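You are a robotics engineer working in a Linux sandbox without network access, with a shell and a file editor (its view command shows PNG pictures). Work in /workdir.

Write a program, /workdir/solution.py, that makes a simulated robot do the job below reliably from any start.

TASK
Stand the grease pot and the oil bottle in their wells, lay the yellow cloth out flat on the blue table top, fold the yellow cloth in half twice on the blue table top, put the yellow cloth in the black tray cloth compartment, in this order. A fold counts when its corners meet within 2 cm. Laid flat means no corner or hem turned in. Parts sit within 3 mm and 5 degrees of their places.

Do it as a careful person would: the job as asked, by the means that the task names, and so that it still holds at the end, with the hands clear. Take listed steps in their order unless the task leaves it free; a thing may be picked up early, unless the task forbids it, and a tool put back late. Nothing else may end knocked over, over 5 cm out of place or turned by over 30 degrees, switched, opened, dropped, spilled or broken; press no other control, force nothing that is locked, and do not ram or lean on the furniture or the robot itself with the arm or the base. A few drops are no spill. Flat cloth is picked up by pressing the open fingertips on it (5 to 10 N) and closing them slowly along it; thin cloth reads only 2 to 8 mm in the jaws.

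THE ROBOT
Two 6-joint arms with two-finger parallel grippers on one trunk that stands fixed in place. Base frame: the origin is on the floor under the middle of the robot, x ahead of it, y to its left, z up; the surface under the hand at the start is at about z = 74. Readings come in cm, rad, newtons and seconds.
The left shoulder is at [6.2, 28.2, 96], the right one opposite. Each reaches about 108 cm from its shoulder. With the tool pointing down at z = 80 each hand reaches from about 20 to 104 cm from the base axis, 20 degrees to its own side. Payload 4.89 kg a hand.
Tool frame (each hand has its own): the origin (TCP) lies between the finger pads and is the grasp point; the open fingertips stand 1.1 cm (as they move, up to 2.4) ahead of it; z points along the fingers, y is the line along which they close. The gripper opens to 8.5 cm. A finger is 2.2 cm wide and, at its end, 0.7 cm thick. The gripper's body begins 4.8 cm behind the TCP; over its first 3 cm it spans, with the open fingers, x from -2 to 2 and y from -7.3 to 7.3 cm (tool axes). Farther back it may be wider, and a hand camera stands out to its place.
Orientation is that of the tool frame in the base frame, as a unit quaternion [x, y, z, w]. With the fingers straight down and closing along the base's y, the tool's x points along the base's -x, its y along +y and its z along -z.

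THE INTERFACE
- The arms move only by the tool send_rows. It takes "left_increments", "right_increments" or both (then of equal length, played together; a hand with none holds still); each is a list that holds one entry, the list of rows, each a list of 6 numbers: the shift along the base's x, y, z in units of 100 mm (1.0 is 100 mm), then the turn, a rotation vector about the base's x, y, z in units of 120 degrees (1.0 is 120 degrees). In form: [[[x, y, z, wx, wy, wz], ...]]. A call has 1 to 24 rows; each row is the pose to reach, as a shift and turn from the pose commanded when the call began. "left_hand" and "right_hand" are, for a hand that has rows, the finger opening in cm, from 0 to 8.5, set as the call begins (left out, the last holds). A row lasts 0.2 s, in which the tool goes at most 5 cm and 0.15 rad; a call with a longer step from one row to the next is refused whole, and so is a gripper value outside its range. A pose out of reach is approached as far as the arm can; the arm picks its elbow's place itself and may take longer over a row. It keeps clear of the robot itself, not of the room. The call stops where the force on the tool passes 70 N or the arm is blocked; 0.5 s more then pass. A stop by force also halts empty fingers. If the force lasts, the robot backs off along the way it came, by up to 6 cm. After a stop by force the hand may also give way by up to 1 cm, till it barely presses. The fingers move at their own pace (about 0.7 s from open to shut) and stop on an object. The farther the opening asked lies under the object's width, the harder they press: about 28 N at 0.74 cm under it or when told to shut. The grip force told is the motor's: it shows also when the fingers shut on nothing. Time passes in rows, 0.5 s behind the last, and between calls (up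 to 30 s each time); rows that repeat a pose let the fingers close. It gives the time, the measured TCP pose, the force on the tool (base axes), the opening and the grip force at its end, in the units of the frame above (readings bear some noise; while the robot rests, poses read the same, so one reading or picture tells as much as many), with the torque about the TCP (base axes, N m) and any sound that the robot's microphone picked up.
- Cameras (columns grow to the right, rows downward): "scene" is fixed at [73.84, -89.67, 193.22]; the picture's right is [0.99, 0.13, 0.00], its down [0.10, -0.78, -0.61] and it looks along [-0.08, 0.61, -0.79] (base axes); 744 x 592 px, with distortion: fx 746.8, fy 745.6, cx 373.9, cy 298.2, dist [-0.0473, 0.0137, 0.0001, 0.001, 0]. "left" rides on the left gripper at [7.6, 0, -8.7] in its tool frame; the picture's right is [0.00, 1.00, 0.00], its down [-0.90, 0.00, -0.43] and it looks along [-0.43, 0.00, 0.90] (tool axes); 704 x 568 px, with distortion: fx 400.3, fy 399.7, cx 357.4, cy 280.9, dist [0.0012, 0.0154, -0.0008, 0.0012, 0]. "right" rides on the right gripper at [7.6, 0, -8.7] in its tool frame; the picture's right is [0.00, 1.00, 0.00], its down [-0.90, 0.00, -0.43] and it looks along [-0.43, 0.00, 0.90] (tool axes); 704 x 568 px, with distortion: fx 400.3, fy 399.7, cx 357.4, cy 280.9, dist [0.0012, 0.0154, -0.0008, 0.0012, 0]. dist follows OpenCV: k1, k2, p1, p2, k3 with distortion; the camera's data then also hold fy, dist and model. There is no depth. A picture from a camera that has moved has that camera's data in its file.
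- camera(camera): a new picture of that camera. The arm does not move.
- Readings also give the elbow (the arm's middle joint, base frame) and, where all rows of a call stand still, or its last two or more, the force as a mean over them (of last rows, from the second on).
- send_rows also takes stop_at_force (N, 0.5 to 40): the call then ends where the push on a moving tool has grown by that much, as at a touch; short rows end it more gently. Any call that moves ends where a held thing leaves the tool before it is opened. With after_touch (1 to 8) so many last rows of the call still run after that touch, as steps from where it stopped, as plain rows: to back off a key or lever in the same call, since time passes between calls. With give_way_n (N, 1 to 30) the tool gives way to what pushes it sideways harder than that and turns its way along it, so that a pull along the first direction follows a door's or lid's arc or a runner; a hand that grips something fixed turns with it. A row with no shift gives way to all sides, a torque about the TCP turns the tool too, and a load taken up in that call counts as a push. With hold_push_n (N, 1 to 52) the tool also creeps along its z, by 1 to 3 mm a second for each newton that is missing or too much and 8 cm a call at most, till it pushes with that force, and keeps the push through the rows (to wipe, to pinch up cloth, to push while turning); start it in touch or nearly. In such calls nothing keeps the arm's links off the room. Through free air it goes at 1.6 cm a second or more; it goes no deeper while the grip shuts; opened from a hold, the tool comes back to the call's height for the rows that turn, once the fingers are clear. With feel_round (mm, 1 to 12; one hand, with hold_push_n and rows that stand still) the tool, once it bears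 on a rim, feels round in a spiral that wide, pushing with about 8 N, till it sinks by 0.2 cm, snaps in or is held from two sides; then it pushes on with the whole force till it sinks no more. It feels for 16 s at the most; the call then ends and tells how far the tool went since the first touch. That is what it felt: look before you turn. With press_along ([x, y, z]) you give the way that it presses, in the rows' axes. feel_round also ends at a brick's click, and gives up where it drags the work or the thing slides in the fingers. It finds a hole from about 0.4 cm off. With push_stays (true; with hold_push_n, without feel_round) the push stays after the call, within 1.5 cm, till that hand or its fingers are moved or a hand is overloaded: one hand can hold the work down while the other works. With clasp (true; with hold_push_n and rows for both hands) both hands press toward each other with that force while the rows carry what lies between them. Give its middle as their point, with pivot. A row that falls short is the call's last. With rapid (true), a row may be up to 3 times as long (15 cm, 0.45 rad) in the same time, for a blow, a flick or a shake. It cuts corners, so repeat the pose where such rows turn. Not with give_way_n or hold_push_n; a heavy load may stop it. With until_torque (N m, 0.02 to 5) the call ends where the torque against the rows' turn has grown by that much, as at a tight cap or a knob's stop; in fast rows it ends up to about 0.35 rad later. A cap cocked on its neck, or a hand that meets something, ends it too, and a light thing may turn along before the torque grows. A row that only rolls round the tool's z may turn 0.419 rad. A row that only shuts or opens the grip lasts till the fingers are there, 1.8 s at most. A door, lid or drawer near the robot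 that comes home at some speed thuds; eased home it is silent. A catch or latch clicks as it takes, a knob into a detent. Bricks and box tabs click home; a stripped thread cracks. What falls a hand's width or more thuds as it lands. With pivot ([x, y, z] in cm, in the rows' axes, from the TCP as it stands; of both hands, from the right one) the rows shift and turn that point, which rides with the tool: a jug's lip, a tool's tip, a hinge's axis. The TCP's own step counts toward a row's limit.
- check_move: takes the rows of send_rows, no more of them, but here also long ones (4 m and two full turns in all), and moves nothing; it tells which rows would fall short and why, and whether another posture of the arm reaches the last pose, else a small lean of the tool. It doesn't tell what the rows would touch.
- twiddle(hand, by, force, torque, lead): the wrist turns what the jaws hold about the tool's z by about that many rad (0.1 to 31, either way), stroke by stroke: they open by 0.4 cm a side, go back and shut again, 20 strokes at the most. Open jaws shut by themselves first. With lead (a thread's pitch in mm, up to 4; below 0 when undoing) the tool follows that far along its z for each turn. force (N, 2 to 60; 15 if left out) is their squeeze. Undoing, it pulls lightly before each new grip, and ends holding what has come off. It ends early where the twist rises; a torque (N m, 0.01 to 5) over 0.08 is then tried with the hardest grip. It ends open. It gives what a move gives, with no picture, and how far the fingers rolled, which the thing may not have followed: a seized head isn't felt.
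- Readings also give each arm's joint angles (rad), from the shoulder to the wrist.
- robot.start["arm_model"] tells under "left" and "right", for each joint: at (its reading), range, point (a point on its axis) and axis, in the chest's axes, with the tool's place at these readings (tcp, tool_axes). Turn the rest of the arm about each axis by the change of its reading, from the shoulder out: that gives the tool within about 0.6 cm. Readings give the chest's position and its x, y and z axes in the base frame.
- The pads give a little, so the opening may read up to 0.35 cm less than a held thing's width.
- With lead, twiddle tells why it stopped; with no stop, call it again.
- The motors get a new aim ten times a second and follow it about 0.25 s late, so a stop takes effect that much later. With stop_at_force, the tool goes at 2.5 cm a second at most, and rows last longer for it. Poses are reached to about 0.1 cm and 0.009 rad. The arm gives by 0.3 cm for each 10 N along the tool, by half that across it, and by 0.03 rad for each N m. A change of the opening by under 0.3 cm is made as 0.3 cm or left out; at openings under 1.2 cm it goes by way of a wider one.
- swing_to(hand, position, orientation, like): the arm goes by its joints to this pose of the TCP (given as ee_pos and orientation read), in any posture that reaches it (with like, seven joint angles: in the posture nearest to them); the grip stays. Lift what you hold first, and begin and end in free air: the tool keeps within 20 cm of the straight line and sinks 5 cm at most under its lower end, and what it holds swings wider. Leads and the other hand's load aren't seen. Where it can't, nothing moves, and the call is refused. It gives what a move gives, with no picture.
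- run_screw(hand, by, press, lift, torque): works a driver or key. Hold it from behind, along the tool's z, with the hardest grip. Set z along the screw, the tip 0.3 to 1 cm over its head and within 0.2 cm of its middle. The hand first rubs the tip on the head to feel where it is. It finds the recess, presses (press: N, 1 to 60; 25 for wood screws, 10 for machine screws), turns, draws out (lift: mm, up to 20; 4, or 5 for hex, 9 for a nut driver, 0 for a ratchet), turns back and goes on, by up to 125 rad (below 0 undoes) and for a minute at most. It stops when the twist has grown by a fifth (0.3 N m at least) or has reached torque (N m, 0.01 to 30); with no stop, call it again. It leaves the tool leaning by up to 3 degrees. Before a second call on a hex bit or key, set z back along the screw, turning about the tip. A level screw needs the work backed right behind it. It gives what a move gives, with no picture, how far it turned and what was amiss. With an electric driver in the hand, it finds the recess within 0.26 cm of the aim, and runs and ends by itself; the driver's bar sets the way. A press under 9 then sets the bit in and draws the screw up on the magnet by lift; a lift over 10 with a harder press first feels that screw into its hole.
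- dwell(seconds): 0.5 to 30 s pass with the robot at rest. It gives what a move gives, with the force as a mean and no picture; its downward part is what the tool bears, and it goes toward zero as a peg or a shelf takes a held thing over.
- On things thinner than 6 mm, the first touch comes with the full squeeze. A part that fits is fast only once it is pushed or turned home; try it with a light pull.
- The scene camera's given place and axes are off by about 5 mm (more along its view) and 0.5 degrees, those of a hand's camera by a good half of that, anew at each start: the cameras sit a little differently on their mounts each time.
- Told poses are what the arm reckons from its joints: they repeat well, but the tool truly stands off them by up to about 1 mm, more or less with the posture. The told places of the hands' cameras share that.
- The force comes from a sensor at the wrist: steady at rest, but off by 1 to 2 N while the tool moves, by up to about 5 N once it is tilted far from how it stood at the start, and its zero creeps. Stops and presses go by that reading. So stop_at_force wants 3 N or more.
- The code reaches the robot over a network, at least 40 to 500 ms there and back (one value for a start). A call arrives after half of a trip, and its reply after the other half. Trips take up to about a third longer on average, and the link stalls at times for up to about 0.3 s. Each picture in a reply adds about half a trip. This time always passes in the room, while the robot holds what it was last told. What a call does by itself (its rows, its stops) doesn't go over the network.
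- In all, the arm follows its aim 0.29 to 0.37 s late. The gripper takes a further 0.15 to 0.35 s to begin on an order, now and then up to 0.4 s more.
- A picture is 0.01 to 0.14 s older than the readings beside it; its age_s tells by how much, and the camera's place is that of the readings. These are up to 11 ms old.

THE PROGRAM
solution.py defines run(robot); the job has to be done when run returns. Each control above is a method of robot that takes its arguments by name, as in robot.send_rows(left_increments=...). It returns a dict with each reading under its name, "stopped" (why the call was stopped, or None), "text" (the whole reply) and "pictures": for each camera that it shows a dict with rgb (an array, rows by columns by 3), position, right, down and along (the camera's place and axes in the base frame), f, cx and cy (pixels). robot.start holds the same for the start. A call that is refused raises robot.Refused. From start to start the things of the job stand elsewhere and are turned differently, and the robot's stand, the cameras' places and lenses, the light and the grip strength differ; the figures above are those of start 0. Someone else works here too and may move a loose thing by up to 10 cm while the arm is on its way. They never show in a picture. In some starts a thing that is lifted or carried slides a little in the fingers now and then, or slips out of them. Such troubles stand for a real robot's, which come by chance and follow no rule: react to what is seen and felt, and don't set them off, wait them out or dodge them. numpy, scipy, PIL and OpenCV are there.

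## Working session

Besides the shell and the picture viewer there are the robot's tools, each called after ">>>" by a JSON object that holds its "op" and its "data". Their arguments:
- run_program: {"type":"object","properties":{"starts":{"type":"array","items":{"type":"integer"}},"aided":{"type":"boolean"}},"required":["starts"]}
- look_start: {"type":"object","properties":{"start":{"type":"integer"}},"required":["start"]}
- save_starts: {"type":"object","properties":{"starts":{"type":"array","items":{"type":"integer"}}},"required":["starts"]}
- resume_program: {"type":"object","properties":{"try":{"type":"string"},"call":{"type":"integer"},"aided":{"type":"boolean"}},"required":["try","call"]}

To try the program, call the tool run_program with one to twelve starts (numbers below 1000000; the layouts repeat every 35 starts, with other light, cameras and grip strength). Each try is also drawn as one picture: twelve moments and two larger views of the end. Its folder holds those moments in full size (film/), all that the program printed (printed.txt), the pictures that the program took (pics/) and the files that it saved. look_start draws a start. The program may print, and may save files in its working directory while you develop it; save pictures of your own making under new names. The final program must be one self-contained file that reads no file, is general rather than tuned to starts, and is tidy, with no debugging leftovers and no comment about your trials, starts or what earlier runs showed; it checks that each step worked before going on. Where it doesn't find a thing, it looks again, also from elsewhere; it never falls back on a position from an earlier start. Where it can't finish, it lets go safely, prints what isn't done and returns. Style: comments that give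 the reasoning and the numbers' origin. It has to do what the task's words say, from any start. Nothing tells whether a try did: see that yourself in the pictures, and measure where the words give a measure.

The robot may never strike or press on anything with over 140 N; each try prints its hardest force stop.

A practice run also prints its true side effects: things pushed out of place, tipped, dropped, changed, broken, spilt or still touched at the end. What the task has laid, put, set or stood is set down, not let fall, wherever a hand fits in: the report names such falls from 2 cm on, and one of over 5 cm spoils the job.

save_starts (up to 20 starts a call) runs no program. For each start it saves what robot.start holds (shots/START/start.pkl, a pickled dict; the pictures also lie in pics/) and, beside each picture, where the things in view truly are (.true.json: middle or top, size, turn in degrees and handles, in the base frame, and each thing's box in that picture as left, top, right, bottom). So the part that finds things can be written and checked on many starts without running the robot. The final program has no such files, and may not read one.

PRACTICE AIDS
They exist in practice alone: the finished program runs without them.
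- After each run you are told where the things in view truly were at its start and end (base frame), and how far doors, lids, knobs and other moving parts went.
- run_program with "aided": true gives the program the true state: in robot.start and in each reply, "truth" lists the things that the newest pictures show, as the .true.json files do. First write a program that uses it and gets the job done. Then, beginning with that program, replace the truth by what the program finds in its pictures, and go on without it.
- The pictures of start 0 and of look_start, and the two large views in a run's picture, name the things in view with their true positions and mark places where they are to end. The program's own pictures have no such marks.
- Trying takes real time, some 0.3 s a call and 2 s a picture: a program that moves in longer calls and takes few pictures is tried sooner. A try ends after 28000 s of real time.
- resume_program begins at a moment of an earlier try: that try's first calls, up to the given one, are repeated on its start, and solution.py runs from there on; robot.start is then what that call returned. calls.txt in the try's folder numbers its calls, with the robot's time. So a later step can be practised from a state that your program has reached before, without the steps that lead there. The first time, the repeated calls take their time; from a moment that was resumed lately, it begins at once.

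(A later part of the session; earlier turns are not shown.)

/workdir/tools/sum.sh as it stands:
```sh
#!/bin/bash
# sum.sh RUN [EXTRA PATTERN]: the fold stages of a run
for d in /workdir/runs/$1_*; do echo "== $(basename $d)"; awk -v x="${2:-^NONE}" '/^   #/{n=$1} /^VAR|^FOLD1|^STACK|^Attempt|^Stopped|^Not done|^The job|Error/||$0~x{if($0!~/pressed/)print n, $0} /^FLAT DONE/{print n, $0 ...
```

>>> {"op": "run_program", "data": {"starts": [810,811,812,813,814,815,816,817,818,819,820,821], "aided": true}}

```text
start 810: the program ran to its end; ended at 786 s after 383 calls; force stops 0; side effects: kit cloth is still touched; picture: runs/065_start810/film.png
truly, at the start (base frame, cm): grease pot middle [95.0, 15.4, 76.7], turned 84.0 degrees; oil bottle middle [85.5, 17.2, 78.2], turned 25.0 degrees; yellow cloth middle [66.2, -10.7, 76.1], its own corners [[75.9, -11.7, 74.6], [66.2, -9.1, 74.1], [66.3, -3.9, 75.5], [64.4, -23.3, 74.1]], 26% lying open; blue table top top [74.8, -11.3, 74.0], turned 90.0 degrees; black tray cloth compartment top [62.0, 12.2, 74.4], turned 90.0 degrees; black tray middle [58.8, 12.2, 75.5], turned -90.0 degrees; red tape gun middle [60.2, 44.4, 76.9], turned 10.0 degrees; copper choke middle [69.5, -58.5, 75.8], turned -90.0 degrees
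truly, at the end (base frame, cm): grease pot middle [47.8, 14.0, 77.1], turned 46.0 degrees; oil bottle middle [47.7, 8.2, 78.6], turned 12.0 degrees; yellow cloth middle [50.4, -27.2, 74.9], its own corners [[43.3, -34.6, 74.1], [43.5, -34.6, 75.2], [43.3, -34.8, 74.7], [43.1, -34.3, 74.3]], 23% lying open; blue table top top [74.8, -11.3, 74.0], turned 90.0 degrees; black tray cloth compartment top [62.1, 12.2, 74.4], turned 90.0 degrees; black tray middle [58.8, 12.2, 75.5], turned -90.0 degrees; copper choke middle [69.5, -58.5, 75.8], turned -90.0 degrees; copper choke middle [76.5, -58.5, 75.8], turned -90.0 degrees
truly, parts that move: brown carton right bottom flap turns from 90 (shut) to 0 (open) degrees: -0 at the start, -0 to -0 on the way, -0 at the end; brown carton back bottom flap turns from 90 (shut) to 0 (open) degrees: 0 at the start, 0 to 0 on the way, 0 at the end

start 811: the program ran to its end; ended at 373 s after 185 calls; force stops 0; side effects: none; picture: runs/065_start811/film.png
truly, at the start (base frame, cm): grease pot middle [68.5, 34.6, 76.7], turned -163.0 degrees; oil bottle middle [62.9, 15.2, 78.2], turned -131.0 degrees; yellow cloth middle [54.5, -0.6, 76.3], its own corners [[62.7, -4.2, 74.4], [55.3, 0.9, 74.1], [57.4, 8.7, 75.5], [47.2, -11.5, 74.1]], 24% lying open; blue table top top [59.8, 3.7, 74.0], turned 90.0 degrees; black tray cloth compartment top [47.0, 27.2, 74.4], turned 90.0 degrees; black tray middle [43.8, 27.2, 75.5], turned -90.0 degrees; red tape gun middle [45.2, 59.4, 76.9], turned 10.0 degrees; copper choke middle [61.5, -43.5, 75.8], turned -90.0 degrees; thumb nut middle [69.0, -43.5, 76.3], turned -90.0 degrees; copper choke middle [54.5, -43.5, 75.8], turned -90.0 degrees
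truly, at the end (base frame, cm): grease pot middle [63.1, 29.7, 76.1], turned 171.0 degrees; oil bottle middle [62.9, 15.2, 78.2], turned -131.0 degrees; yellow cloth middle [54.5, -0.6, 76.3], its own corners [[62.7, -4.2, 74.4], [55.3, 0.9, 74.1], [57.4, 8.7, 75.5], [47.2, -11.5, 74.1]], 24% lying open; blue table top top [59.8, 3.7, 74.0], turned 90.0 degrees; black tray cloth compartment top [47.0, 27.2, 74.4], turned 90.0 degrees; red tape gun middle [45.2, 59.4, 76.9], turned 10.0 degrees; brush clip middle [54.5, -49.7, 75.5], turned -90.0 degrees; motor bearing middle [54.5, -56.0, 75.3], turned -90.0 degrees; copper choke middle [54.5, -43.5, 75.8], turned -90.0 degrees; motor bearing middle [54.5, -62.0, 75.3], turned -90.0 degrees
Stopped: the grease pot does not go into its well.
Not done: stand the grease pot in its well; stand the oil bottle in its well; lay the cloth out flat; fold the cloth twice; put the cloth in its compartment.

start 812: the program ran to its end; ended at 796 s after 468 calls; force stops 0; side effects: kit cloth is still touched; picture: runs/065_start812/film.png
truly, at the start (base frame, cm): grease pot middle [89.0, 2.1, 76.7], turned 73.0 degrees; oil bottle middle [99.8, 23.8, 78.2], turned 102.0 degrees; yellow cloth middle [76.1, -11.9, 76.3], its own corners [[83.4, -16.6, 74.7], [75.8, -11.0, 74.1], [79.2, -4.3, 76.3], [69.4, -22.9, 74.1]], 25% lying open; blue table top top [79.8, -6.3, 74.0], turned 90.0 degrees; black tray cloth compartment top [67.0, 17.2, 74.4], turned 90.0 degrees; black tray middle [63.8, 17.2, 75.5], turned -90.0 degrees; red tape gun middle [65.2, 49.4, 76.9], turned 10.0 degrees; copper choke middle [74.5, -53.5, 75.8], turned -90.0 degrees; copper choke middle [81.5, -53.5, 75.8],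 turned -90.0 degrees; brush clip middle [74.5, -59.7, 75.5], turned -90.0 degrees; thumb nut middle [89.0, -53.5, 76.3], turned -90.0 degrees
truly, at the end (base frame, cm): grease pot middle [52.4, 19.2, 77.1], turned 57.0 degrees; oil bottle middle [52.4, 13.4, 78.6], turned 46.0 degrees; yellow cloth middle [57.2, -21.8, 75.1], its own corners [[50.3, -31.9, 74.1], [53.6, -19.3, 79.4], [53.0, -27.7, 76.2], [50.4, -31.6, 74.3]], 28% lying open; blue table top top [79.8, -6.3, 74.0], turned 90.0 degrees; black tray cloth compartment top [66.8, 17.3, 74.4], turned 90.0 degrees; thumb nut middle [89.0, -53.5, 76.3], turned -90.0 degrees; black tray middle [63.5, 17.4, 75.5], turned -90.0 degrees

start 813: the program ran to its end; ended at 800 s after 449 calls; force stops 0; side effects: none; picture: runs/065_start813/film.png
truly, at the start (base frame, cm): grease pot middle [80.8, 28.7, 76.7], turned -154.0 degrees; oil bottle middle [78.1, 16.1, 78.2], turned 113.0 degrees; yellow cloth middle [65.0, -6.3, 76.1], its own corners [[70.3, -15.7, 75.8], [66.1, -4.8, 74.1], [67.4, 5.9, 74.5], [52.6, -9.9, 74.1]], 25% lying open; blue table top top [64.8, -1.3, 74.0], turned 90.0 degrees; black tray cloth compartment top [52.0, 22.2, 74.4], turned 90.0 degrees; black tray middle [48.8, 22.2, 75.5], turned -90.0 degrees; red tape gun middle [50.2, 54.4, 76.9], turned 10.0 degrees; copper choke middle [59.5, -48.5, 75.8], turned -90.0 degrees; copper choke middle [66.5, -48.5, 75.8], turned -90.0 degrees
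truly, at the end (base frame, cm): grease pot middle [37.6, 24.2, 77.1], turned -146.0 degrees; oil bottle middle [37.5, 18.4, 78.6], turned 117.0 degrees; yellow cloth middle [51.8, 22.8, 74.8], its own corners [[44.4, 14.9, 74.7], [44.7, 15.5, 76.1], [44.8, 15.4, 76.5], [44.6, 15.0, 74.5]], 25% lying open; blue table top top [64.8, -1.3, 74.0], turned 90.0 degrees; black tray cloth compartment top [51.9, 22.4, 74.4], turned 90.0 degrees; red tape gun middle [50.2, 54.4, 76.9], turned 10.0 degrees
The job is done.

start 814: the program ran to its end; ended at 619 s after 293 calls; force stops 0; side effects: none; picture: runs/065_start814/film.png
truly, at the start (base frame, cm): grease pot middle [63.0, 23.2, 76.7], turned -103.0 degrees; oil bottle middle [65.4, 6.5, 78.2], turned 175.0 degrees; yellow cloth middle [50.4, -10.6, 76.3], its own corners [[59.9, -11.0, 74.3], [49.7, -8.9, 74.1], [50.2, -1.5, 74.1], [52.5, -22.1, 74.1]], 22% lying open; blue table top top [54.8, -1.3, 74.0], turned 90.0 degrees; black tray cloth compartment top [42.0, 22.2, 74.4], turned 90.0 degrees; black tray middle [38.8, 22.2, 75.5], turned -90.0 degrees; copper choke middle [56.5, -48.5, 75.8], turned -90.0 degrees; red tape gun middle [40.2, 54.4, 76.9], turned 10.0 degrees; thumb nut middle [64.0, -48.5, 76.3], turned -90.0 degrees; copper choke middle [49.5, -48.5, 75.8], turned -90.0 degrees; motor brush middle [56.5, -54.7, 75.7], turned -90.0 degrees; thumb nut middle [64.0, -54.5, 76.3], turned -90.0 degrees; brush clip middle [49.5, -54.7, 75.5], turned -90.0 degrees; motor parts board middle [57.0, -58.0, 75.3], turned -90.0 degrees
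truly, at the end (base frame, cm): oil bottle middle [27.6, 18.0, 78.6], turned 170.0 degrees; yellow cloth middle [64.4, -17.0, 74.4], its own corners [[81.0, -3.1, 74.7], [77.7, -30.2, 74.2], [49.7, -32.0, 75.4], [50.8, -1.6, 74.9]], 93% lying open; blue table top top [54.8, -1.3, 74.0], turned 90.0 degrees; black tray middle [38.7, 22.1, 75.5], turned -90.0 degrees; copper choke middle [49.5, -48.5, 75.8], turned -90.0 degrees; brush clip middle [49.5, -54.7, 75.5], turned -90.0 degrees; motor bearing middle [49.5, -61.0, 75.3], turned -90.0 degrees; copper choke middle [56.5, -48.5, 75.8], turned -90.0 degrees; motor bearing middle [49.5, -67.0, 75.3], turned -90.0 degrees; motor brush middle [56.5, -54.7, 75.7], turned -90.0 degrees

start 815: the program ran to its end; ended at 307 s after 152 calls; force stops 0; side effects: none; picture: runs/065_start815/film.png
truly, at the start (base frame, cm): grease pot middle [66.4, -3.7, 76.7], turned 57.0 degrees; oil bottle middle [73.3, 15.4, 78.2], turned -170.0 degrees; yellow cloth middle [47.8, -12.5, 76.0], its own corners [[57.4, -13.3, 74.1], [47.0, -11.2, 74.1], [47.1, -6.6, 75.3], [45.8, -24.9, 74.1]], 25% lying open; blue table top top [54.8, -6.3, 74.0], turned 90.0 degrees; black tray middle [38.8, 17.2, 75.5], turned -90.0 degrees; thumb nut middle [64.0, -53.5, 76.3], turned -90.0 degrees; copper choke middle [56.5, -53.5, 75.8], turned -90.0 degrees
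truly, at the end (base frame, cm): grease pot middle [66.4, -3.7, 76.7], turned 57.0 degrees; oil bottle middle [73.3, 15.4, 78.2], turned -170.0 degrees; yellow cloth middle [47.8, -12.5, 76.0], its own corners [[57.4, -13.3, 74.1], [47.0, -11.2, 74.1], [47.1, -6.6, 75.3], [45.8, -24.9, 74.1]], 25% lying open; blue table top top [54.8, -6.3, 74.0], turned 90.0 degrees; black tray cloth compartment top [42.0, 17.2, 74.4], turned 90.0 degrees; red tape gun middle [40.2, 49.4, 76.9], turned 10.0 degrees; copper choke middle [49.5, -53.5, 75.8], turned -90.0 degrees; brush clip middle [49.5, -59.7, 75.5], turned -90.0 degrees; order label middle [59.3, 67.0, 81.5], turned -90.0 degrees; brown carton right wall middle [36.8, 70.0, 74.5], turned to 2.0 degrees (shut 90.0, open 0.0); motor bearing middle [49.5, -66.0, 75.3], turned -90.0 degrees; copper choke middle [56.5, -53.5, 75.8], turned -90.0 degrees; brown carton right bottom flap middle [28.3, 70.0, 74.5], turned to -0.0 degrees (shut 90.0, open 0.0); brown carton back wall middle [36.8, 73.0, 75.1], turned to 178.0 degrees (shut 90.0, open 0.0); motor brush middle [56.5, -59.7, 75.7], turned -90.0 degrees; brown carton right top flap middle [45.3, 70.0, 74.5], turned to -0.0 degrees (shut 90.0, open 0.0)
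truly, parts that move: brown carton right wall turns from 90 (shut) to 0 (open) degrees: 2 at the start, 2 to 2 on the way, 2 at the end; brown carton right bottom flap turns from 90 (shut) to 0 (open) degrees: -0 at the start, -0 to -0 on the way, -0 at the end; brown carton back wall turns from 90 (shut) to 0 (open) degrees: 178 at the start, 178 to 178 on the way, 178 at the end; brown carton right top flap turns from 90 (shut) to 0 (open) degrees: -0 at the start, -0 to -0 on the way, -0 at the end
Stopped: the grease pot does not go into its well.
Not done: stand the grease pot in its well; stand the oil bottle in its well; lay the cloth out flat; fold the cloth twice; put the cloth in its compartment.

start 816: the program ran to its end; ended at 759 s after 449 calls; force stops 0; side effects: kit cloth is still touched; picture: runs/065_start816/film.png
truly, at the start (base frame, cm): grease pot middle [67.3, 18.1, 76.7], turned 108.0 degrees; oil bottle middle [72.5, 3.3, 78.2], turned 86.0 degrees; yellow cloth middle [48.1, -2.5, 76.3], its own corners [[56.7, -6.7, 74.3], [48.3, -1.7, 74.1], [49.0, 3.0, 75.7], [45.9, -14.2, 74.1]], 24% lying open; blue table top top [59.8, -6.3, 74.0], turned 90.0 degrees; black tray cloth compartment top [47.0, 17.2, 74.4], turned 90.0 degrees; black tray middle [43.8, 17.2, 75.5], turned -90.0 degrees; red tape gun middle [45.2, 49.4, 76.9], turned 10.0 degrees; copper choke middle [54.5, -53.5, 75.8], turned -90.0 degrees; copper choke middle [61.5, -53.5, 75.8], turned -90.0 degrees; thumb nut middle [69.0, -53.5, 76.3], turned -90.0 degrees
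truly, at the end (base frame, cm): grease pot middle [32.6, 19.1, 77.1], turned 103.0 degrees; oil bottle middle [32.7, 13.3, 78.6], turned 82.0 degrees; yellow cloth middle [50.4, -14.4, 74.3], its own corners [[43.7, -30.5, 74.3], [43.3, 1.3, 74.1], [42.7, 1.0, 74.1], [44.3, -30.4, 74.5]], 49% lying open; blue table top top [59.8, -6.3, 74.0], turned 90.0 degrees; black tray cloth compartment top [47.0, 17.3, 74.4], turned 90.0 degrees; black tray middle [43.8, 17.3, 75.5], turned -90.0 degrees
truly, parts that move: brown carton right bottom flap turns from 90 (shut) to 0 (open) degrees: -0 at the start, -0 to -0 on the way, -0 at the end; brown carton right wall turns from 90 (shut) to 0 (open) degrees: 2 at the start, 2 to 2 on the way, 2 at the end; brown carton back bottom flap turns from 90 (shut) to 0 (open) degrees: 0 at the start, 0 to 0 on the way, 0 at the end

start 817: the program ran to its end; ended at 622 s after 378 calls; force stops 0; side effects: none; picture: runs/065_start817/film.png
truly, at the start (base frame, cm): grease pot middle [90.8, 20.4, 76.7], turned 110.0 degrees; oil bottle middle [85.9, 14.0, 78.2], turned 37.0 degrees; yellow cloth middle [67.2, -6.3, 76.2], its own corners [[75.8, -10.6, 74.6], [67.9, -4.8, 74.1], [66.8, 4.8, 74.1], [61.2, -16.2, 74.1]], 26% lying open; blue table top top [69.8, -6.3, 74.0], turned 90.0 degrees; black tray cloth compartment top [57.0, 17.2, 74.4], turned 90.0 degrees; black tray middle [53.8, 17.2, 75.5], turned -90.0 degrees; red tape gun middle [55.2, 49.4, 76.9], turned 10.0 degrees; copper choke middle [64.5, -53.5, 75.8], turned -90.0 degrees; copper choke middle [71.5, -53.5, 75.8], turned -90.0 degrees
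truly, at the end (base frame, cm): grease pot middle [42.7, 18.9, 77.1], turned 114.0 degrees; oil bottle middle [42.7, 13.2, 78.6], turned 41.0 degrees; yellow cloth middle [55.3, -10.9, 74.4], its own corners [[45.7, -25.0, 74.7], [46.9, -26.0, 74.1], [48.7, 5.0, 74.8], [49.9, 5.1, 74.3]], 48% lying open; blue table top top [69.8, -6.3, 74.0], turned 90.0 degrees; black tray cloth compartment top [57.0, 17.2, 74.4], turned 90.0 degrees; red tape gun middle [55.2, 49.4, 76.9], turned 10.0 degrees
truly, parts that move: brown carton right bottom flap turns from 90 (shut) to 0 (open) degrees: -0 at the start, -0 to -0 on the way, -0 at the end
Attempt 1 at the cloth has failed: the cloth cannot be pinched up for a fold.
Not done: fold the cloth twice; put the cloth in its compartment.

start 818: the program ran to its end; ended at 663 s after 357 calls; force stops 0; side effects: none; picture: runs/065_start818/film.png
truly, at the start (base frame, cm): grease pot middle [82.4, 19.5, 76.7], turned 118.0 degrees; oil bottle middle [85.1, 0.2, 78.2], turned -71.0 degrees; yellow cloth middle [70.9, -16.8, 76.2], its own corners [[78.9, -21.8, 74.4], [71.0, -15.5, 74.1], [73.9, -11.1, 75.5], [66.0, -28.8, 74.1]], 24% lying open; blue table top top [74.8, -11.3, 74.0], turned 90.0 degrees; black tray cloth compartment top [62.0, 12.2, 74.4], turned 90.0 degrees; black tray middle [58.8, 12.2, 75.5], turned -90.0 degrees; red tape gun middle [60.2, 44.4, 76.9], turned 10.0 degrees; copper choke middle [69.5, -58.5, 75.8], turned -90.0 degrees; copper choke middle [76.5, -58.5, 75.8], turned -90.0 degrees; brush clip middle [69.5, -64.7, 75.5], turned -90.0 degrees; thumb nut middle [84.0, -58.5, 76.3], turned -90.0 degrees
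truly, at the end (base frame, cm): grease pot middle [47.6, 14.1, 77.1], turned 123.0 degrees; oil bottle middle [47.7, 8.2, 78.6], turned -75.0 degrees; yellow cloth middle [61.7, 12.8, 74.9], its own corners [[54.9, 4.5, 74.5], [54.0, 6.1, 75.2], [54.2, 5.0, 74.7], [54.4, 5.5, 74.6]], 26% lying open; blue table top top [74.8, -11.3, 74.0], turned 90.0 degrees; black tray cloth compartment top [62.0, 12.3, 74.4], turned 90.0 degrees
truly, parts that move: brown carton right bottom flap turns from 90 (shut) to 0 (open) degrees: -0 at the start, -0 to -0 on the way, -0 at the end; brown carton back bottom flap turns from 90 (shut) to 0 (open) degrees: 0 at the start, 0 to 0 on the way, 0 at the end
Attempt 1 at the cloth has failed: the cloth does not come to lie folded in its compartment.
Not done: put the cloth in its compartment.

start 819: the program ran to its end; ended at 818 s after 479 calls; force stops 0; side effects: kit cloth is still touched; picture: runs/065_start819/film.png
truly, at the start (base frame, cm): grease pot middle [80.1, 18.6, 76.7], turned 123.0 degrees; oil bottle middle [63.6, 15.5, 78.2], turned -135.0 degrees; yellow cloth middle [49.6, -3.3, 76.2], its own corners [[58.5, -7.2, 74.5], [49.3, -2.1, 74.1], [52.1, 3.8, 75.5], [47.3, -14.9, 74.1]], 25% lying open; blue table top top [59.8, -6.3, 74.0], turned 90.0 degrees; black tray cloth compartment top [47.0, 17.2, 74.4], turned 90.0 degrees; black tray middle [43.8, 17.2, 75.5], turned -90.0 degrees; thumb nut middle [69.0, -53.5, 76.3], turned -90.0 degrees; copper choke middle [61.5, -53.5, 75.8], turned -90.0 degrees; copper choke middle [54.5, -53.5, 75.8], turned -90.0 degrees; thumb nut middle [69.0, -59.5, 76.3], turned -90.0 degrees; red tape gun middle [45.2, 49.4, 76.9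], turned 10.0 degrees; motor brush middle [61.5, -59.7, 75.7], turned -90.0 degrees; brush clip middle [54.5, -59.7, 75.5], turned -90.0 degrees; motor parts board middle [62.0, -63.0, 75.3], turned -90.0 degrees; bearing cap middle [68.8, -65.5, 75.6], turned -90.0 degrees; motor brush middle [61.5, -65.5, 75.7], turned -90.0 degrees
truly, at the end (base frame, cm): grease pot middle [32.8, 19.1, 77.1], turned 126.0 degrees; oil bottle middle [32.7, 13.3, 78.6], turned 169.0 degrees; yellow cloth middle [58.4, -15.7, 74.2], its own corners [[41.5, -0.8, 74.1], [72.9, 0.6, 74.1], [74.4, -31.1, 74.1], [43.5, -30.7, 74.4]], 98% lying open; blue table top top [59.8, -6.3, 74.0], turned 90.0 degrees; black tray cloth compartment top [47.1, 17.3, 74.4], turned 90.0 degrees; black tray middle [43.8, 17.3, 75.5], turned -90.0 degrees; red tape gun middle [45.2, 49.4, 76.9], turned 10.0 degrees
truly, parts that move: brown carton right bottom flap turns from 90 (shut) to 0 (open) degrees: -0 at the start, -0 to -0 on the way, -0 at the end; brown carton right wall turns from 90 (shut) to 0 (open) degrees: 2 at the start, 2 to 2 on the way, 2 at the end; brown carton back bottom flap turns from 90 (shut) to 0 (open) degrees: 0 at the start, 0 to 0 on the way, 0 at the end

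start 820: the program ran to its end; ended at 521 s after 303 calls; force stops 0; side effects: none; picture: runs/065_start820/film.png
truly, at the start (base frame, cm): grease pot middle [69.4, 20.3, 76.7], turned -24.0 degrees; oil bottle middle [62.9, -1.2, 78.2], turned -131.0 degrees; yellow cloth middle [53.6, -13.5, 76.0], its own corners [[62.6, -15.4, 74.4], [53.2, -12.1, 74.1], [51.6, -4.2, 74.1], [51.4, -25.6, 74.1]], 26% lying open; blue table top top [54.8, -11.3, 74.0], turned 90.0 degrees; black tray cloth compartment top [42.0, 12.2, 74.4], turned 90.0 degrees; black tray middle [38.8, 12.2, 75.5], turned -90.0 degrees; red tape gun middle [40.2, 44.4, 76.9], turned 10.0 degrees
truly, at the end (base frame, cm): grease pot middle [27.7, 14.0, 77.1], turned -20.0 degrees; oil bottle middle [27.7, 8.3, 78.6], turned -127.0 degrees; yellow cloth middle [41.9, 12.2, 75.1], its own corners [[34.7, 5.3, 74.5], [34.2, 5.4, 75.6], [34.1, 4.1, 75.6], [34.4, 5.7, 74.9]], 25% lying open; blue table top top [54.8, -11.3, 74.0], turned 90.0 degrees; black tray cloth compartment top [42.1, 12.3, 74.4], turned 90.0 degrees; red tape gun middle [40.2, 44.4, 76.9], turned 10.0 degrees; copper choke middle [49.5, -58.5, 75.8], turned -90.0 degrees; brush clip middle [49.5, -64.7, 75.5], turned -90.0 degrees; copper choke middle [56.5, -58.5, 75.8], turned -90.0 degrees
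truly, parts that move: brown carton right wall turns from 90 (shut) to 0 (open) degrees: 2 at the start, 2 to 2 on the way, 2 at the end; brown carton back wall turns from 90 (shut) to 0 (open) degrees: 178 at the start, 178 to 178 on the way, 178 at the end; brown carton right bottom flap turns from 90 (shut) to 0 (open) degrees: -0 at the start, -0 to -0 on the way, -0 at the end; brown carton back bottom flap turns from 90 (shut) to 0 (open) degrees: 0 at the start, 0 to 0 on the way, 0 at the end; brown carton back top flap turns from 90 (shut) to 0 (open) degrees: 0 at the start, 0 to 0 on the way, 0 at the end; brown carton right top flap turns from 90 (shut) to 0 (open) degrees: -0 at the start, -0 to -0 on the way, -0 at the end
The job is done.

start 821: the program ran to its end; ended at 703 s after 366 calls; force stops 0; side effects: none; picture: runs/065_start821/film.png
truly, at the start (base frame, cm): grease pot middle [88.2, 22.8, 76.7], turned -77.0 degrees; oil bottle middle [97.0, 11.4, 78.2], turned -163.0 degrees; yellow cloth middle [72.2, -10.3, 76.4], its own corners [[79.6, -14.5, 74.8], [72.0, -9.8, 74.1], [73.3, -4.5, 74.7], [67.8, -22.1, 74.1]], 25% lying open; blue table top top [79.8, -6.3, 74.0], turned 90.0 degrees; black tray cloth compartment top [67.0, 17.2, 74.4], turned 90.0 degrees; black tray middle [63.8, 17.2, 75.5], turned -90.0 degrees; red tape gun middle [65.2, 49.4, 76.9], turned 10.0 degrees
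truly, at the end (base frame, cm): grease pot middle [52.6, 19.0, 77.1], turned -73.0 degrees; oil bottle middle [52.7, 13.2, 78.6], turned 143.0 degrees; yellow cloth middle [66.1, 15.5, 75.0], its own corners [[57.7, 7.3, 75.0], [58.4, 11.1, 75.3], [57.8, 10.0, 75.4], [58.2, 7.4, 75.5]], 27% lying open; blue table top top [79.8, -6.3, 74.0], turned 90.0 degrees; black tray cloth compartment top [67.0, 17.2, 74.4], turned 90.0 degrees
Attempt 1 at the cloth has failed: the cloth does not come to lie folded in its compartment.
Not done: put the cloth in its compartment.
```

```bash
cd /workdir; tools/sum.sh 065 '^APART|^REJECT|^SHIFT|^PARTS'; cat dev/d_parts.py
```

```text
== 065_start810
#94 PARTS DONE
#284 FLAT DONE
#296 SHIFT [-0.72 -0.24] 0.83
#297 SHIFT [-1.05 0.54] -1.32
#302 carried2 [ 0.2 -0.3 0.6] [0.9 0.3 1. ] z [0.8 0.6]
#332 smoothed2 [ 0. -0.2 0.4] [0.2 0.3 0.7] z [0.7 0.4]
#334 APART 2 0 [0.3 0.3] [-0.9 -0.3] true [0. 0.2] dz 0.4 3d 0.4 n2
#336 APART 2 1 [0.4 0.1] [-0.6 -0.3] true [0.2 0.3] dz 0.7 3d 0.8 n2
#348 SHIFT [-1.06 -0.08] 0.88
#353 carried4 3d 1.3 xy 0.6 [[-0.2,0.2,0.3],[0.1,-0.3,0.7],[0.2,0.2,1.2],[0,-0.1,0]]
#362 smoothed4 3d 1.1 xy 0.5 [[-0.1,0.3,0.3],[0.1,-0.2,0.7],[0.2,0,1.1],[0,0,0]]
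#364 APART 4 0 [0.3 0.3] [-0.6 -0.7] true [0.5 0.3] dz 1.1 3d 1.1 n4
== 065_start811
#183 Stopped: the grease pot does not go into its well.
#185 Not done: stand the grease pot in its well; stand the oil bottle in its well; lay the cloth out flat; fold the cloth twice; p
== 065_start812
#144 PARTS DONE
#404 FLAT DONE
#416 SHIFT [-0.56 -0.37] 2.38
#417 SHIFT [-0.78 0.25] 0.35
#422 carried2 [ 0.8 -0.4 1.3] [0.3 0.3 0.1] z [0.6 0.2]
#452 smoothed2 [ 0.5 -0.3 1.2] [0.2 0.2 0.2] z [0.7 0. ]
#454 APART 2 0 [0.8 0.5] [-0.9 -0.2] true [0.5 0.3] dz 1.2 3d 1.3 n2
#456 APART 2 1 [0.2 0. ] [-0.6 -0.2] true [0.2 0.2] dz 0.2 3d 0.3 n2
#468 SHIFT [-0.19 0.01] 3.92
== 065_start813
#255 PARTS DONE
#328 FLAT DONE
#340 SHIFT [-0.27 -0.53] 1.13
#341 SHIFT [-1.47 0.39] -1.2
#346 carried2 [-0.1 -1. 1.1] [0.6 0. 1.9] z [0. 0.]
#376 smoothed2 [-0.1 -0.7 0.1] [-0.1 0.1 1. ] z [0. 0.]
#378 APART 2 0 [0.1 0.4] [-0.3 -0.2] true [0.1 0.7] dz 0.1 3d 0.7 n2
#380 APART 2 1 [0.3 0. ] [-0. -0.2] true [0.1 0.1] dz 1 3d 1 n2
#392 SHIFT [-1.12 -0.12] 0.51
#397 carried4 3d 2.5 xy 1.5 [[-0.6,-0.1,0.2],[-0.1,0.3,1.8],[0.9,0.1,2.2],[-0.3,-0.1,0]]
#406 smoothed4 3d 2.1 xy 1 [[-0.5,0,0.2],[0,0.2,1.6],[0.5,-0.3,2],[-0.1,0,0]]
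#408 APART 4 0 [0.3 1.5] [-0.3 -0.5] true [0.5 1. ] dz 2 3d 2.1 n4
#437 end 3d 2 xy 0.7 [[-0.2,-0.3,0.6],[0.1,0.3,2],[0.2,0.2,2.4],[0,-0.2,0.4]]
#439 APART 4 0 [0.5 0.8] [-0.1 -0.3] true [0.6 0.4] dz 2 3d 2 n4
#449 The job is done.
== 065_start814
#76 PARTS DONE
== 065_start815
#150 Stopped: the grease pot does not go into its well.
#152 Not done: stand the grease pot in its well; stand the oil bottle in its well; lay the cloth out flat; fold the cloth twice; p
== 065_start816
#78 PARTS DONE
#389 FLAT DONE
#401 SHIFT [-1.34 0.04] 1.43
#402 SHIFT [-0.46 0.1 ] 0.64
#407 carried2 [ 0.3 -0.5 0.1] [0.9 0.5 0.3] z [0.4 0.5]
#437 smoothed2 [ 0. -0.6 0.2] [0.6 0. 0.1] z [0.2 0.2]
#439 APART 2 0 [0.1 0.5] [-0.3 0.1] true [0. 0.6] dz 0.2 3d 0.6 n2
#441 APART 2 1 [0.7 0.1] [-0.2 0.1] true [0.6 0. ] dz 0.1 3d 0.6 n2
== 065_start817
#75 PARTS DONE
#252 FLAT DONE
#273 SHIFT [-1.01 0.29] -0.48
#274 SHIFT [-0.93 -0.13] 2.8
#279 carried2 [ 0.7 0. -0.2] [-0.8 0.6 1.4] z [0.6 0. ]
#309 smoothed2 [ 1.2 0.1 -0.5] [-1.2 1. 0.6] z [0.7 0. ]
#311 APART 2 0 [1.1 0.1] [ 1. -0.1] true [1.2 0.1] dz 0.5 3d 1.3 n2
#313 APART 2 1 [0.2 0.8] [-3.1 -0.1] true [1.3 1. ] dz 0.6 3d 1.7 n2
#370 Attempt 1 at the cloth has failed: the cloth cannot be pinched up for a fold.
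#378 Not done: fold the cloth twice; put the cloth in its compartment.
== 065_start818
#69 PARTS DONE
#225 FLAT DONE
#246 SHIFT [-0.66 -0.54] -0.22
#247 SHIFT [-1.13 0.56] -0.72
#252 carried2 [-0.2 0.1 0.6] [-0.3 0.8 0.3] z [0.6 0. ]
#282 smoothed2 [-0.4 -0.1 0.4] [-0.7 0.8 0.2] z [0.6 0. ]
#284 APART 2 0 [0.1 0.1] [-0.6 -0.2] true [0.4 0. ] dz 0.4 3d 0.6 n2
#286 APART 2 1 [0.1 0.9] [ 0.7 -0.2] true [0.6 0.9] dz 0.2 3d 1.1 n2
#298 SHIFT [-1.04 0.01] 3.13
#303 carried4 3d 1.9 xy 1.6 [[-0.2,0.2,0.2],[-0.3,-0.4,0.4],[-0.1,0.8,1.1],[0.6,-0.6,0]]
#312 smoothed4 3d 1.7 xy 1.3 [[-0.2,0.3,0.1],[-0.3,-0.3,0.2],[-0.2,0.5,1.1],[0.6,-0.5,0]]
#314 APART 4 0 [1.4 0.3] [-0.1 0.3] true [1.1 0.9] dz 1.1 3d 1.7 n4
#343 end 3d 2 xy 1.8 [[0,0.2,0.5],[-0.2,-0.3,0.6],[-0.4,0.8,1.1],[0.5,-0.8,0.4]]
#345 APART 4 0 [2. 0.2] [0.9 0.4] true [1.6 0.8] dz 0.7 3d 2 n4
#345 Attempt 1 at the cloth has failed: the cloth does not come to lie folded in its compartment.
#357 Not done: put the cloth in its compartment.
== 065_start819
#64 PARTS DONE
== 065_start820
#63 PARTS DONE
#159 FLAT DONE
#171 SHIFT [-0.53 -0.13] -0.62
#172 SHIFT [-1.1 -0.06] -0.53
#177 carried2 [-0.9 0.1 0.4] [0.5 0.3 1.3] z [0. 0.1]
#207 smoothed2 [-1. 0. 0.] [-0.1 0.3 1.1] z [0. 0.]
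#209 APART 2 0 [0.1 0.2] [ 0.6 -0.5] true [1. 0.1] dz 0 3d 1 n2
#211 APART 2 1 [0.2 0.1] [ 0.3 -0.5] true [0.1 0.3] dz 1.1 3d 1.1 n2
#223 SHIFT [ 0.11 -0.06] 5.18
#228 carried4 3d 2.1 xy 2.1 [[-0.2,0.9,0.4],[-0.4,-1.2,0.5],[0.3,-0.3,1.4],[0.3,0.5,0]]
#237 smoothed4 3d 2.1 xy 2.1 [[-0.1,0.8,0.3],[-0.4,-1.2,0.5],[0.3,-0.1,1.2],[0.3,0.4,0]]
#239 APART 4 0 [0.1 0.8] [ 1.9 -0. ] true [2.1 0.6] dz 1.2 3d 2.1 n4
#248 smoothed4 3d 2 xy 2 [[-0.1,0.8,0.2],[-0.4,-1.2,0.3],[0.1,0,1.3],[0.3,0.5,0]]
#250 APART 4 0 [0.9 0.7] [ 1.8 -0. ] true [2. 0.5] dz 1.3 3d 2 n4
#259 smoothed4 3d 2 xy 2 [[0,0.8,0.2],[-0.4,-1.2,0.3],[0.1,0.1,1.2],[0.4,0.5,0]]
#261 APART 4 0 [0. 0.5] [ 2. -0.1] true [2. 0.5] dz 1.2 3d 2 n4
#261 REJECT 4
#291 end 3d 1.8 xy 1.6 [[0,0.6,0.8],[-0.2,-1,1.5],[-0.1,0.3,1.5],[0.4,0.2,0.4]]
#293 APART 4 0 [1.2 0.3] [0.3 0.1] true [1.6 0.6] dz 1.1 3d 1.8 n4
#303 The job is done.
== 065_start821
#146 PARTS DONE
#245 FLAT DONE
#257 SHIFT [-0.82 -0.16] -0.36
#258 SHIFT [-1.73 -0.05] -3.01
#263 carried2 [-1. -0.3 0.6] [0.7 0.4 0.1] z [0.7 1.3]
#293 smoothed2 [-1.1 -0.4 0.5] [0.3 0.2 0.1] z [0.2 1.1]
#295 APART 2 0 [0.1 0.5] [ 0.3 -0.5] true [1.1 0.3] dz 0.5 3d 1.3 n2
#297 APART 2 1 [0.5 0.1] [-1.1 -0.5] true [0.3 0.2] dz 0.1 3d 0.4 n2
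#309 SHIFT [-0.1 0.03] 3.66
#314 carried4 3d 1.3 xy 1.3 [[0.3,0,0.7],[-0.8,-0.2,1.3],[0.4,0.4,1.3],[0,-0.2,0.5]]
#323 smoothed4 3d 1.2 xy 1.1 [[0.5,0,0.6],[-0.6,-0.3,0.9],[0.1,0.5,1.1],[0.1,-0.2,0.5]]
#325 APART 4 0 [0.5 1. ] [-0.3 0.2] true [0.8 1.1] dz 0.6 3d 1.2 n4
#354 end 3d 3.9 xy 3.9 [[0.2,-1.5,1.4],[-0.2,1.1,1.3],[0.4,2.2,1.2],[-0.3,-1.6,0.9]]
#354 Attempt 1 at the cloth has failed: the cloth does not come to lie folded in its compartment.
#366 Not done: put the cloth in its compartment.


# ---------------------------------------------------------------------------
# The grease pot and the oil bottle. Both are round, so each is found by the
# coloured mark on its top (lid, nozzle) and may be gripped from any side.
# ---------------------------------------------------------------------------

GREEN = (95, 165, 0.17, 0.15)  # hue from, hue to, least saturation, least brightness
RED = (340, 374, 0.45, 0.12)
AMBER = (25, 60, 0.45, 0.2)


class Part(NamedTuple):
    name: str
    width: float
    height: float
    mark: tuple
    mark_height: float
    mark_width: float
    well: tuple   # in the tray's frame
    bands: tuple  # of each colour on its side: (from, to, width), from the foot up


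POT = Part("grease pot", 4.2, 5.4, GREEN, 5.0, 4.25, (-14.35, 1.78),
           ((GREEN, ((0.8, 3.4, 4.2), (4.2, 5.4, 4.2))),))
BOTTLE = Part("oil bottle", 3.0, 8.4, RED, 6.85, 1.5, (-14.35, -4.02),
              ((RED, ((6.0, 7.3, 1.5),)), (AMBER, ((0.0, 2.2, 3.0), (4.9, 5.7, 2.6)))))
PARTS = (POT, BOTTLE)
WELL_DEPTH = 1.9
HOLD_HEIGHT = 3.0  # fingertips over a part's foot: they clear the tray's 2.6 cm walls


def foot_of(bench, xy):
    return TRAY_FLOOR if bench.tray.outside(xy) < 0 else TABLE_Z


def marks_in(bench, shot, part, near, size, z):
    """The patches over the blue top that have the colour of the part's mark."""
    view = TopView(shot, near, size, z, min(500 / size, 25))
    return [mark for mark in view.patches(view.hued(*part.mark), 1) if mark.whole and mark.length < 8
            and np.all(mark.middle > bench.low - 1) and np.all(mark.middle < bench.high + 1)]


def part_in(bench, shot, part, near, size):
    """Where the shot shows the part upright, or None."""
    found = [mark for floor in (TABLE_Z, TRAY_FLOOR) for mark in marks_in(bench, shot, part, near, size, floor + part.mark_height)
             if abs(mark.width - part.mark_width) < 0.5 and foot_of(bench, mark.middle) == floor]
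    if not found:
        return None
    xy = max(found, key=lambda mark: mark.area).middle
    bench.posts[part.name] = xy, part.width / 2, TRAY_FLOOR + part.height
    return xy


def find_part(bench, wanted):
    """The part's rough place, from one view over the blue top after another. The other part is noted on the way."""
    places, hints, middle = {}, [], (bench.low + bench.high) / 2
    for offset, yaw in (((0, 18), 0), ((-14, 20), 0), ((14, 14), 0.5), ((0, -14), 0), ((-12, 0), -0.8), ((14, -12), 0)):
        shot = bench.look(bench.nearer(middle + offset), middle + offset, 52, yaw)
        hints += marks_in(bench, shot, wanted, middle + offset, 80, TABLE_Z + wanted.width / 2)
        for part in PARTS:
            xy = part_in(bench, shot, part, middle + offset, 80)
            if xy is not None:
                places.setdefault(part, xy)
        if len(places) == len(PARTS):
            break
    if wanted not in places and not hints:
        raise Trouble(f"the {wanted.name} is not to be seen on the blue top")
    return places[wanted] if wanted in places else max(hints, key=lambda mark: mark.area).middle


def lying_in(bench, shot, part, near):
    """The middle of the part and the way from its foot to its top, if its bands show lying down in the shot."""
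    view = TopView(shot, near, 24, foot_of(bench, near) + part.width / 2, 6)
    offsets = np.dstack(np.mgrid[-32:33, -32:33]) / view.scale
    best = 0.42, None  # a perfect match scores 1
    for angle in np.arange(0, 2 * np.pi, 0.05):
        along, aside = offsets @ towards(angle) + part.height / 2, np.abs(offsets @ left_of(towards(angle)))
        around = (along > -0.6) & (along < part.height + 0.6) & (aside < part.width / 2 + 0.6)
        score = 0
        for colour, bands in part.bands:
            banded = np.any([(along > low) & (along < high) & (aside < width / 2) for low, high, width in bands], axis=0)
            pattern = banded / banded.sum() - (around & ~banded) / (around & ~banded).sum()
            score = score + cv2.filter2D(view.hued(*colour).astype(float), -1, pattern) / len(part.bands)
        if score.max() > best[0]:
            best = score.max(), (view.origin + np.divide(divmod(score.argmax(), len(score)), view.scale), towards(angle))
    log('LYING', part.name, round(best[0], 2), best[1], TRUTH.get(part.name))  # DEV
    return best[1]


def lies_down(bench, part, near):
    """As lying_in. Seen at a slant an upright part looks like a lying one, so two views have to agree."""
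    shots = [bench.look(bench.nearer(near), near, 30, yaw) for yaw in (-1.3, 1.3)]
    tops = [part_in(bench, shot, part, near, 24) for shot in shots]
    if all(top is not None for top in tops) and dist(*tops) < 0.3:
        return None
    first, second = (lying_in(bench, shot, part, near) for shot in shots)
    if first is None or second is None or dist(first[0], second[0]) > 1.3 or dist(first[1], second[1]) > 0.3:
        return None
    return (first[0] + second[0]) / 2, unit(first[1] + second[1])


def grip_at(xy, floor, yaw, lean):
    """The pose that holds an upright part standing at xy.

    The fingers lean only about the line along which they close, so the pads
    stay upright; their middle, 1.2 cm behind the tips, lies on the part's axis.
    """
    way = towards(yaw)
    return pose(xy + 1.2 * np.sin(lean) * way, floor + HOLD_HEIGHT + 1.1 * abs(np.sin(lean)), yaw, lean * way)


def carry_way(bench, hand, part, pick, place):
    """The lowest way from pick to over the well that clears everything, or None: a short fall if the part slips."""
    for lift in (4.7, 6.8, 9.9):  # over the tray, the pot, the bottle
        ends = [raised(pick, lift), raised(place, pick[2] + lift - place[2])]
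        way = [ends[0], *between(*ends, 12)]
        for k, p in enumerate(way):
            p[4:] = (pick[4:] @ towards(pick[3])) * towards(p[3])  # keeps the part upright
        low_posts = [(xy, radius) for name, (xy, radius, top) in bench.posts.items()
                     if name != part.name and top > TABLE_Z + lift - 0.5]
        if all(Arm(hand, p).fits and bench.room(hand, p, part.width, part.name) > 0.8
               and all(dist(p[:2], xy) > radius + part.width / 2 + 1.2 for xy, radius in low_posts) for p in way):
            return way
    return None


def plan_carry(bench, part, xy):
    """The hand, the yaws at the part and at the well, and the lean, with the most room and the least lean."""
    well, plans = bench.tray.point(part.well), []
    for hand, quarter, lean in itertools.product(HANDS, (-1, 1), np.arange(-0.6, 0.61, 0.1)):
        yaw_in = bench.tray.turn + quarter * np.pi / 2  # jaws across the row of wells
        place = grip_at(well, TRAY_FLOOR, yaw_in, lean)
        if not Arm(hand, place).fits or bench.room(hand, place, part.width + 0.8, part.name) < 0.4:
            continue
        for yaw in np.arange(-2.4, 2.41, 0.3):
            pick = grip_at(xy, foot_of(bench, xy), yaw, lean)
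            if Arm(hand, pick).fits and Arm(hand, pick).stretch < LONGEST - 1.5:
                room = bench.room(hand, pick, part.width + 2.4, part.name)
                cost = 8 * abs(lean) + 0.3 * abs(yaw - yaw_in) + Arm(hand, pick).stretch / 40 - min(room, 2.5)
                if room > 0.2:
                    plans.append((cost, hand, yaw, yaw_in, lean, pick, place))
    for _, hand, yaw, yaw_in, lean, pick, place in sorted(plans, key=lambda plan: plan[0]):
        if carry_way(bench, hand, part, pick, place):
            return hand, yaw, yaw_in, lean
    raise Trouble(f"the {part.name} cannot be reached")


def holds(body, hand, part):
    return body.squeeze(hand) > 5 and abs(body.gap(hand) - part.width) < 0.5


def let_go(body, hand, part):
    body.set_jaws({hand: part.width + 0.9})
    backwards = np.r_[-axes_of(body.at(hand))[:, 2], 0, 0, 0]
    body.follow({hand: [raised(body.at(hand) + 3 * backwards, up) for up in (0, part.height - HOLD_HEIGHT)]}, speed=1.5)


def pick_up(bench, hand, part, xy, yaw, lean):
    """Grips the part; gives the pose, or None if the part is not (or no longer) there."""
    body = bench.body
    xy = part_in(bench, bench.look(hand, xy, 24, yaw), part, xy, 24)
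    if xy is None:
        return None
    pick = grip_at(xy, foot_of(bench, xy), yaw, lean)
    over = raised(pick, part.height - HOLD_HEIGHT + 1.5)
    if not Arm(hand, pick).fits or bench.room(hand, pick, part.width + 2.4, part.name) < 0:
        return None
    bench.travel({hand: over})
    body.set_jaws({hand: part.width + 2.4})
    still = part_in(bench, bench.shoot(hand), part, xy, 12)
    log('PART', part.name, xy.round(2), still, TRUTH.get(part.name, {}).get('centre'))  # DEV
    if still is None or dist(still, xy) > 0.7:
        return None
    if body.move({hand: pick}, speed=0.5, stop_at_force=5):
        body.set_jaws({hand: part.width - 0.5})  # a firm grip that does not squeeze the bottle out
        if holds(body, hand, part):
            return pick
    body.set_jaws({hand: part.width + 2.4})
    body.move({hand: over}, speed=1.5)
    return None


def lower_into_well(body, hand, place):
    """Lowers the held part till it touches. On the well's rim it tries again in a ring round the aim.

    A part that has slid down in the fingers touches higher, on the rim and in
    the well alike; then the well shows as the deeper of two levels.
    """
    def touch(offset):
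        aim = place + [*offset, 0, 0, 0, 0]
        body.move({hand: raised(aim, body.at(hand)[2] - aim[2])}, speed=1)
        body.move({hand: raised(aim, -0.5)}, speed=0.3, stop_at_force=4)
        log('LOWER', offset.round(2), round(body.at(hand)[2] - place[2], 2))  # DEV
        return body.at(hand)[2] - place[2]

    offsets = [np.zeros(2)] + [radius * towards(k * np.pi / 3 + 3 * radius) for radius in (0.17, 0.34, 0.52) for k in (0, 3, 1, 4, 2, 5)]
    levels = []
    for offset in offsets:
        levels.append(touch(offset))
        if levels[-1] < max(WELL_DEPTH - 0.5, max(levels) - 1.2):
            return True
        body.move({hand: raised(body.at(hand), WELL_DEPTH + 0.3)}, speed=1)
        if min(levels) < levels[-1] - 1.2:
            if touch(offsets[np.argmin(levels)]) < levels[-1] - 1.2:
                return True
            body.move({hand: raised(body.at(hand), WELL_DEPTH + 0.3)}, speed=1)
            levels = [levels[-1]] * len(levels)
    return False


def plan_standing_up(bench, part, middle, upwards):
    """The hand and its poses that take a lying part and stand it in the empty cloth compartment, beside the label.

    The fingers lean towards the foot as they grip. A quarter turn about the line
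    along which they close stands the part up and leaves them leaning the other way.
    Where that is out of reach, the part is only brought there, still lying.
    """
    floor, spot, plans = foot_of(bench, middle), bench.tray.point((5, 0)), []
    held = middle + (HOLD_HEIGHT - part.height / 2) * upwards
    for hand, half_turns, lean, aside in itertools.product(HANDS, (-1, 0, 1), np.arange(-0.7, 1, 0.2), (0, -0.8, 0.8, -1.6, 1.6)):
        tips = max(0.3 + 1.1 * abs(np.sin(lean)), part.width / 2 - 1)
        past = (part.width / 2 - tips) / np.cos(lean)  # the tips, beyond the part's axis
        pick = pose(held - past * np.sin(lean) * upwards + aside * left_of(upwards), floor + tips,
                    heading(upwards) + half_turns * np.pi, -lean * upwards)
        if not Arm(hand, raised(pick, 6)).fits or bench.room(hand, pick, part.width + 2.4, part.name) < -0.4:
            continue
        for swing, lift, stands in itertools.product(np.arange(-3, 3.1, 0.5), (7.5, 13.5), (False, True)[:1 + (lean > 0.25)]):
            rest, way = stands * np.pi / 2 - lean, towards(heading(upwards) + swing)
            height = (HOLD_HEIGHT if stands else part.width / 2) - past * np.cos(rest)
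            place = pose(spot + past * np.sin(rest) * way, TRAY_FLOOR + height, pick[3] + swing, rest * way)
            cost = abs(lean - 0.7) + 0.1 * abs(swing) if stands else 12 + abs(lean) + way[0]
            plans.append((cost + 2 * abs(aside) + lift / 3, hand, pick, place, lift))
    for _, hand, pick, place, lift in sorted(plans, key=lambda plan: plan[0]):
        ends = [raised(p, TABLE_Z + lift - p[2]) for p in (pick, place)]
        way = [ends[0], *between(*ends, 10), place]
        posts = [xy for name, (xy, _, _) in bench.posts.items() if name != part.name and lift < 13]
        if all(Arm(hand, p).fits and bench.room(hand, p, part.width, part.name) > 0.3
               and all(dist(p[:2], xy) > part.height for xy in posts) for p in way[::-1]):
            return hand, pick, way
    raise Trouble(f"the {part.name} has fallen over where it cannot be taken")


def stand_up(bench, part, middle, upwards):
    body = bench.body
    bench.posts.pop(part.name, None)
    hand, pick, way = plan_standing_up(bench, part, middle, upwards)
    log('STANDUP', hand, pick.round(2), way[-1].round(2))  # DEV
    bench.travel({hand: way[0], other(hand): PARK[other(hand)]}, {hand: part.width + 2.4})
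    body.move({hand: pick}, speed=0.5, stop_at_force=5)
    body.set_jaws({hand: part.width - 0.5})
    if holds(body, hand, part):
        body.follow({hand: way[:-1]}, speed=2)
    set_down(body, hand, part)


def set_down(body, hand, part):
    """Lowers the part, if it is still held, till it touches, and lets go."""
    if holds(body, hand, part):
        body.move({hand: raised(body.at(hand), TABLE_Z + 1 - body.at(hand)[2])}, speed=0.5, stop_at_force=4)
    let_go(body, hand, part)


def stand_in_well(bench, part):
    body = bench.body
    for attempt in range(10):
        xy = find_part(bench, part)
        lying = lies_down(bench, part, xy) if attempt else None
        if lying:
            stand_up(bench, part, *lying)
            continue
        hand, yaw, yaw_in, lean = plan_carry(bench, part, xy)
        log('PLAN', part.name, hand, np.round([yaw, yaw_in, lean], 2), xy.round(1))  # DEV
        # Seen by the same hand, turned as at the well, so that the camera's last errors cancel.
        bench.find_tray(hand, yaw_in)
        pick = pick_up(bench, hand, part, xy, yaw, lean)
        if pick is None:
            continue
        place = grip_at(bench.tray.point(part.well), TRAY_FLOOR, yaw_in, lean)
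        way = carry_way(bench, hand, part, pick, place)
        if way and body.move({hand: way[0]}, speed=1.5) and body.follow({hand: way[1:]}, speed=3) and holds(body, hand, part):
            if lower_into_well(body, hand, place):
                let_go(body, hand, part)
                if in_well(bench, hand, part, yaw_in):
                    return
                continue
            body.follow({hand: way[::-1]}, speed=3)
        set_down(body, hand, part)
    raise Trouble(f"the {part.name} does not go into its well")


def in_well(bench, hand, part, yaw=0.0):
    shot = bench.find_tray(hand, yaw)
    well = bench.tray.point(part.well)
    xy = part_in(bench, shot, part, well, 16)
    log('INWELL', part.name, None if xy is None else (xy - well).round(2), well.round(2), TRUTH.get(part.name, {}).get('centre'))  # DEV
    return xy is not None and dist(xy, well) < 0.45
```

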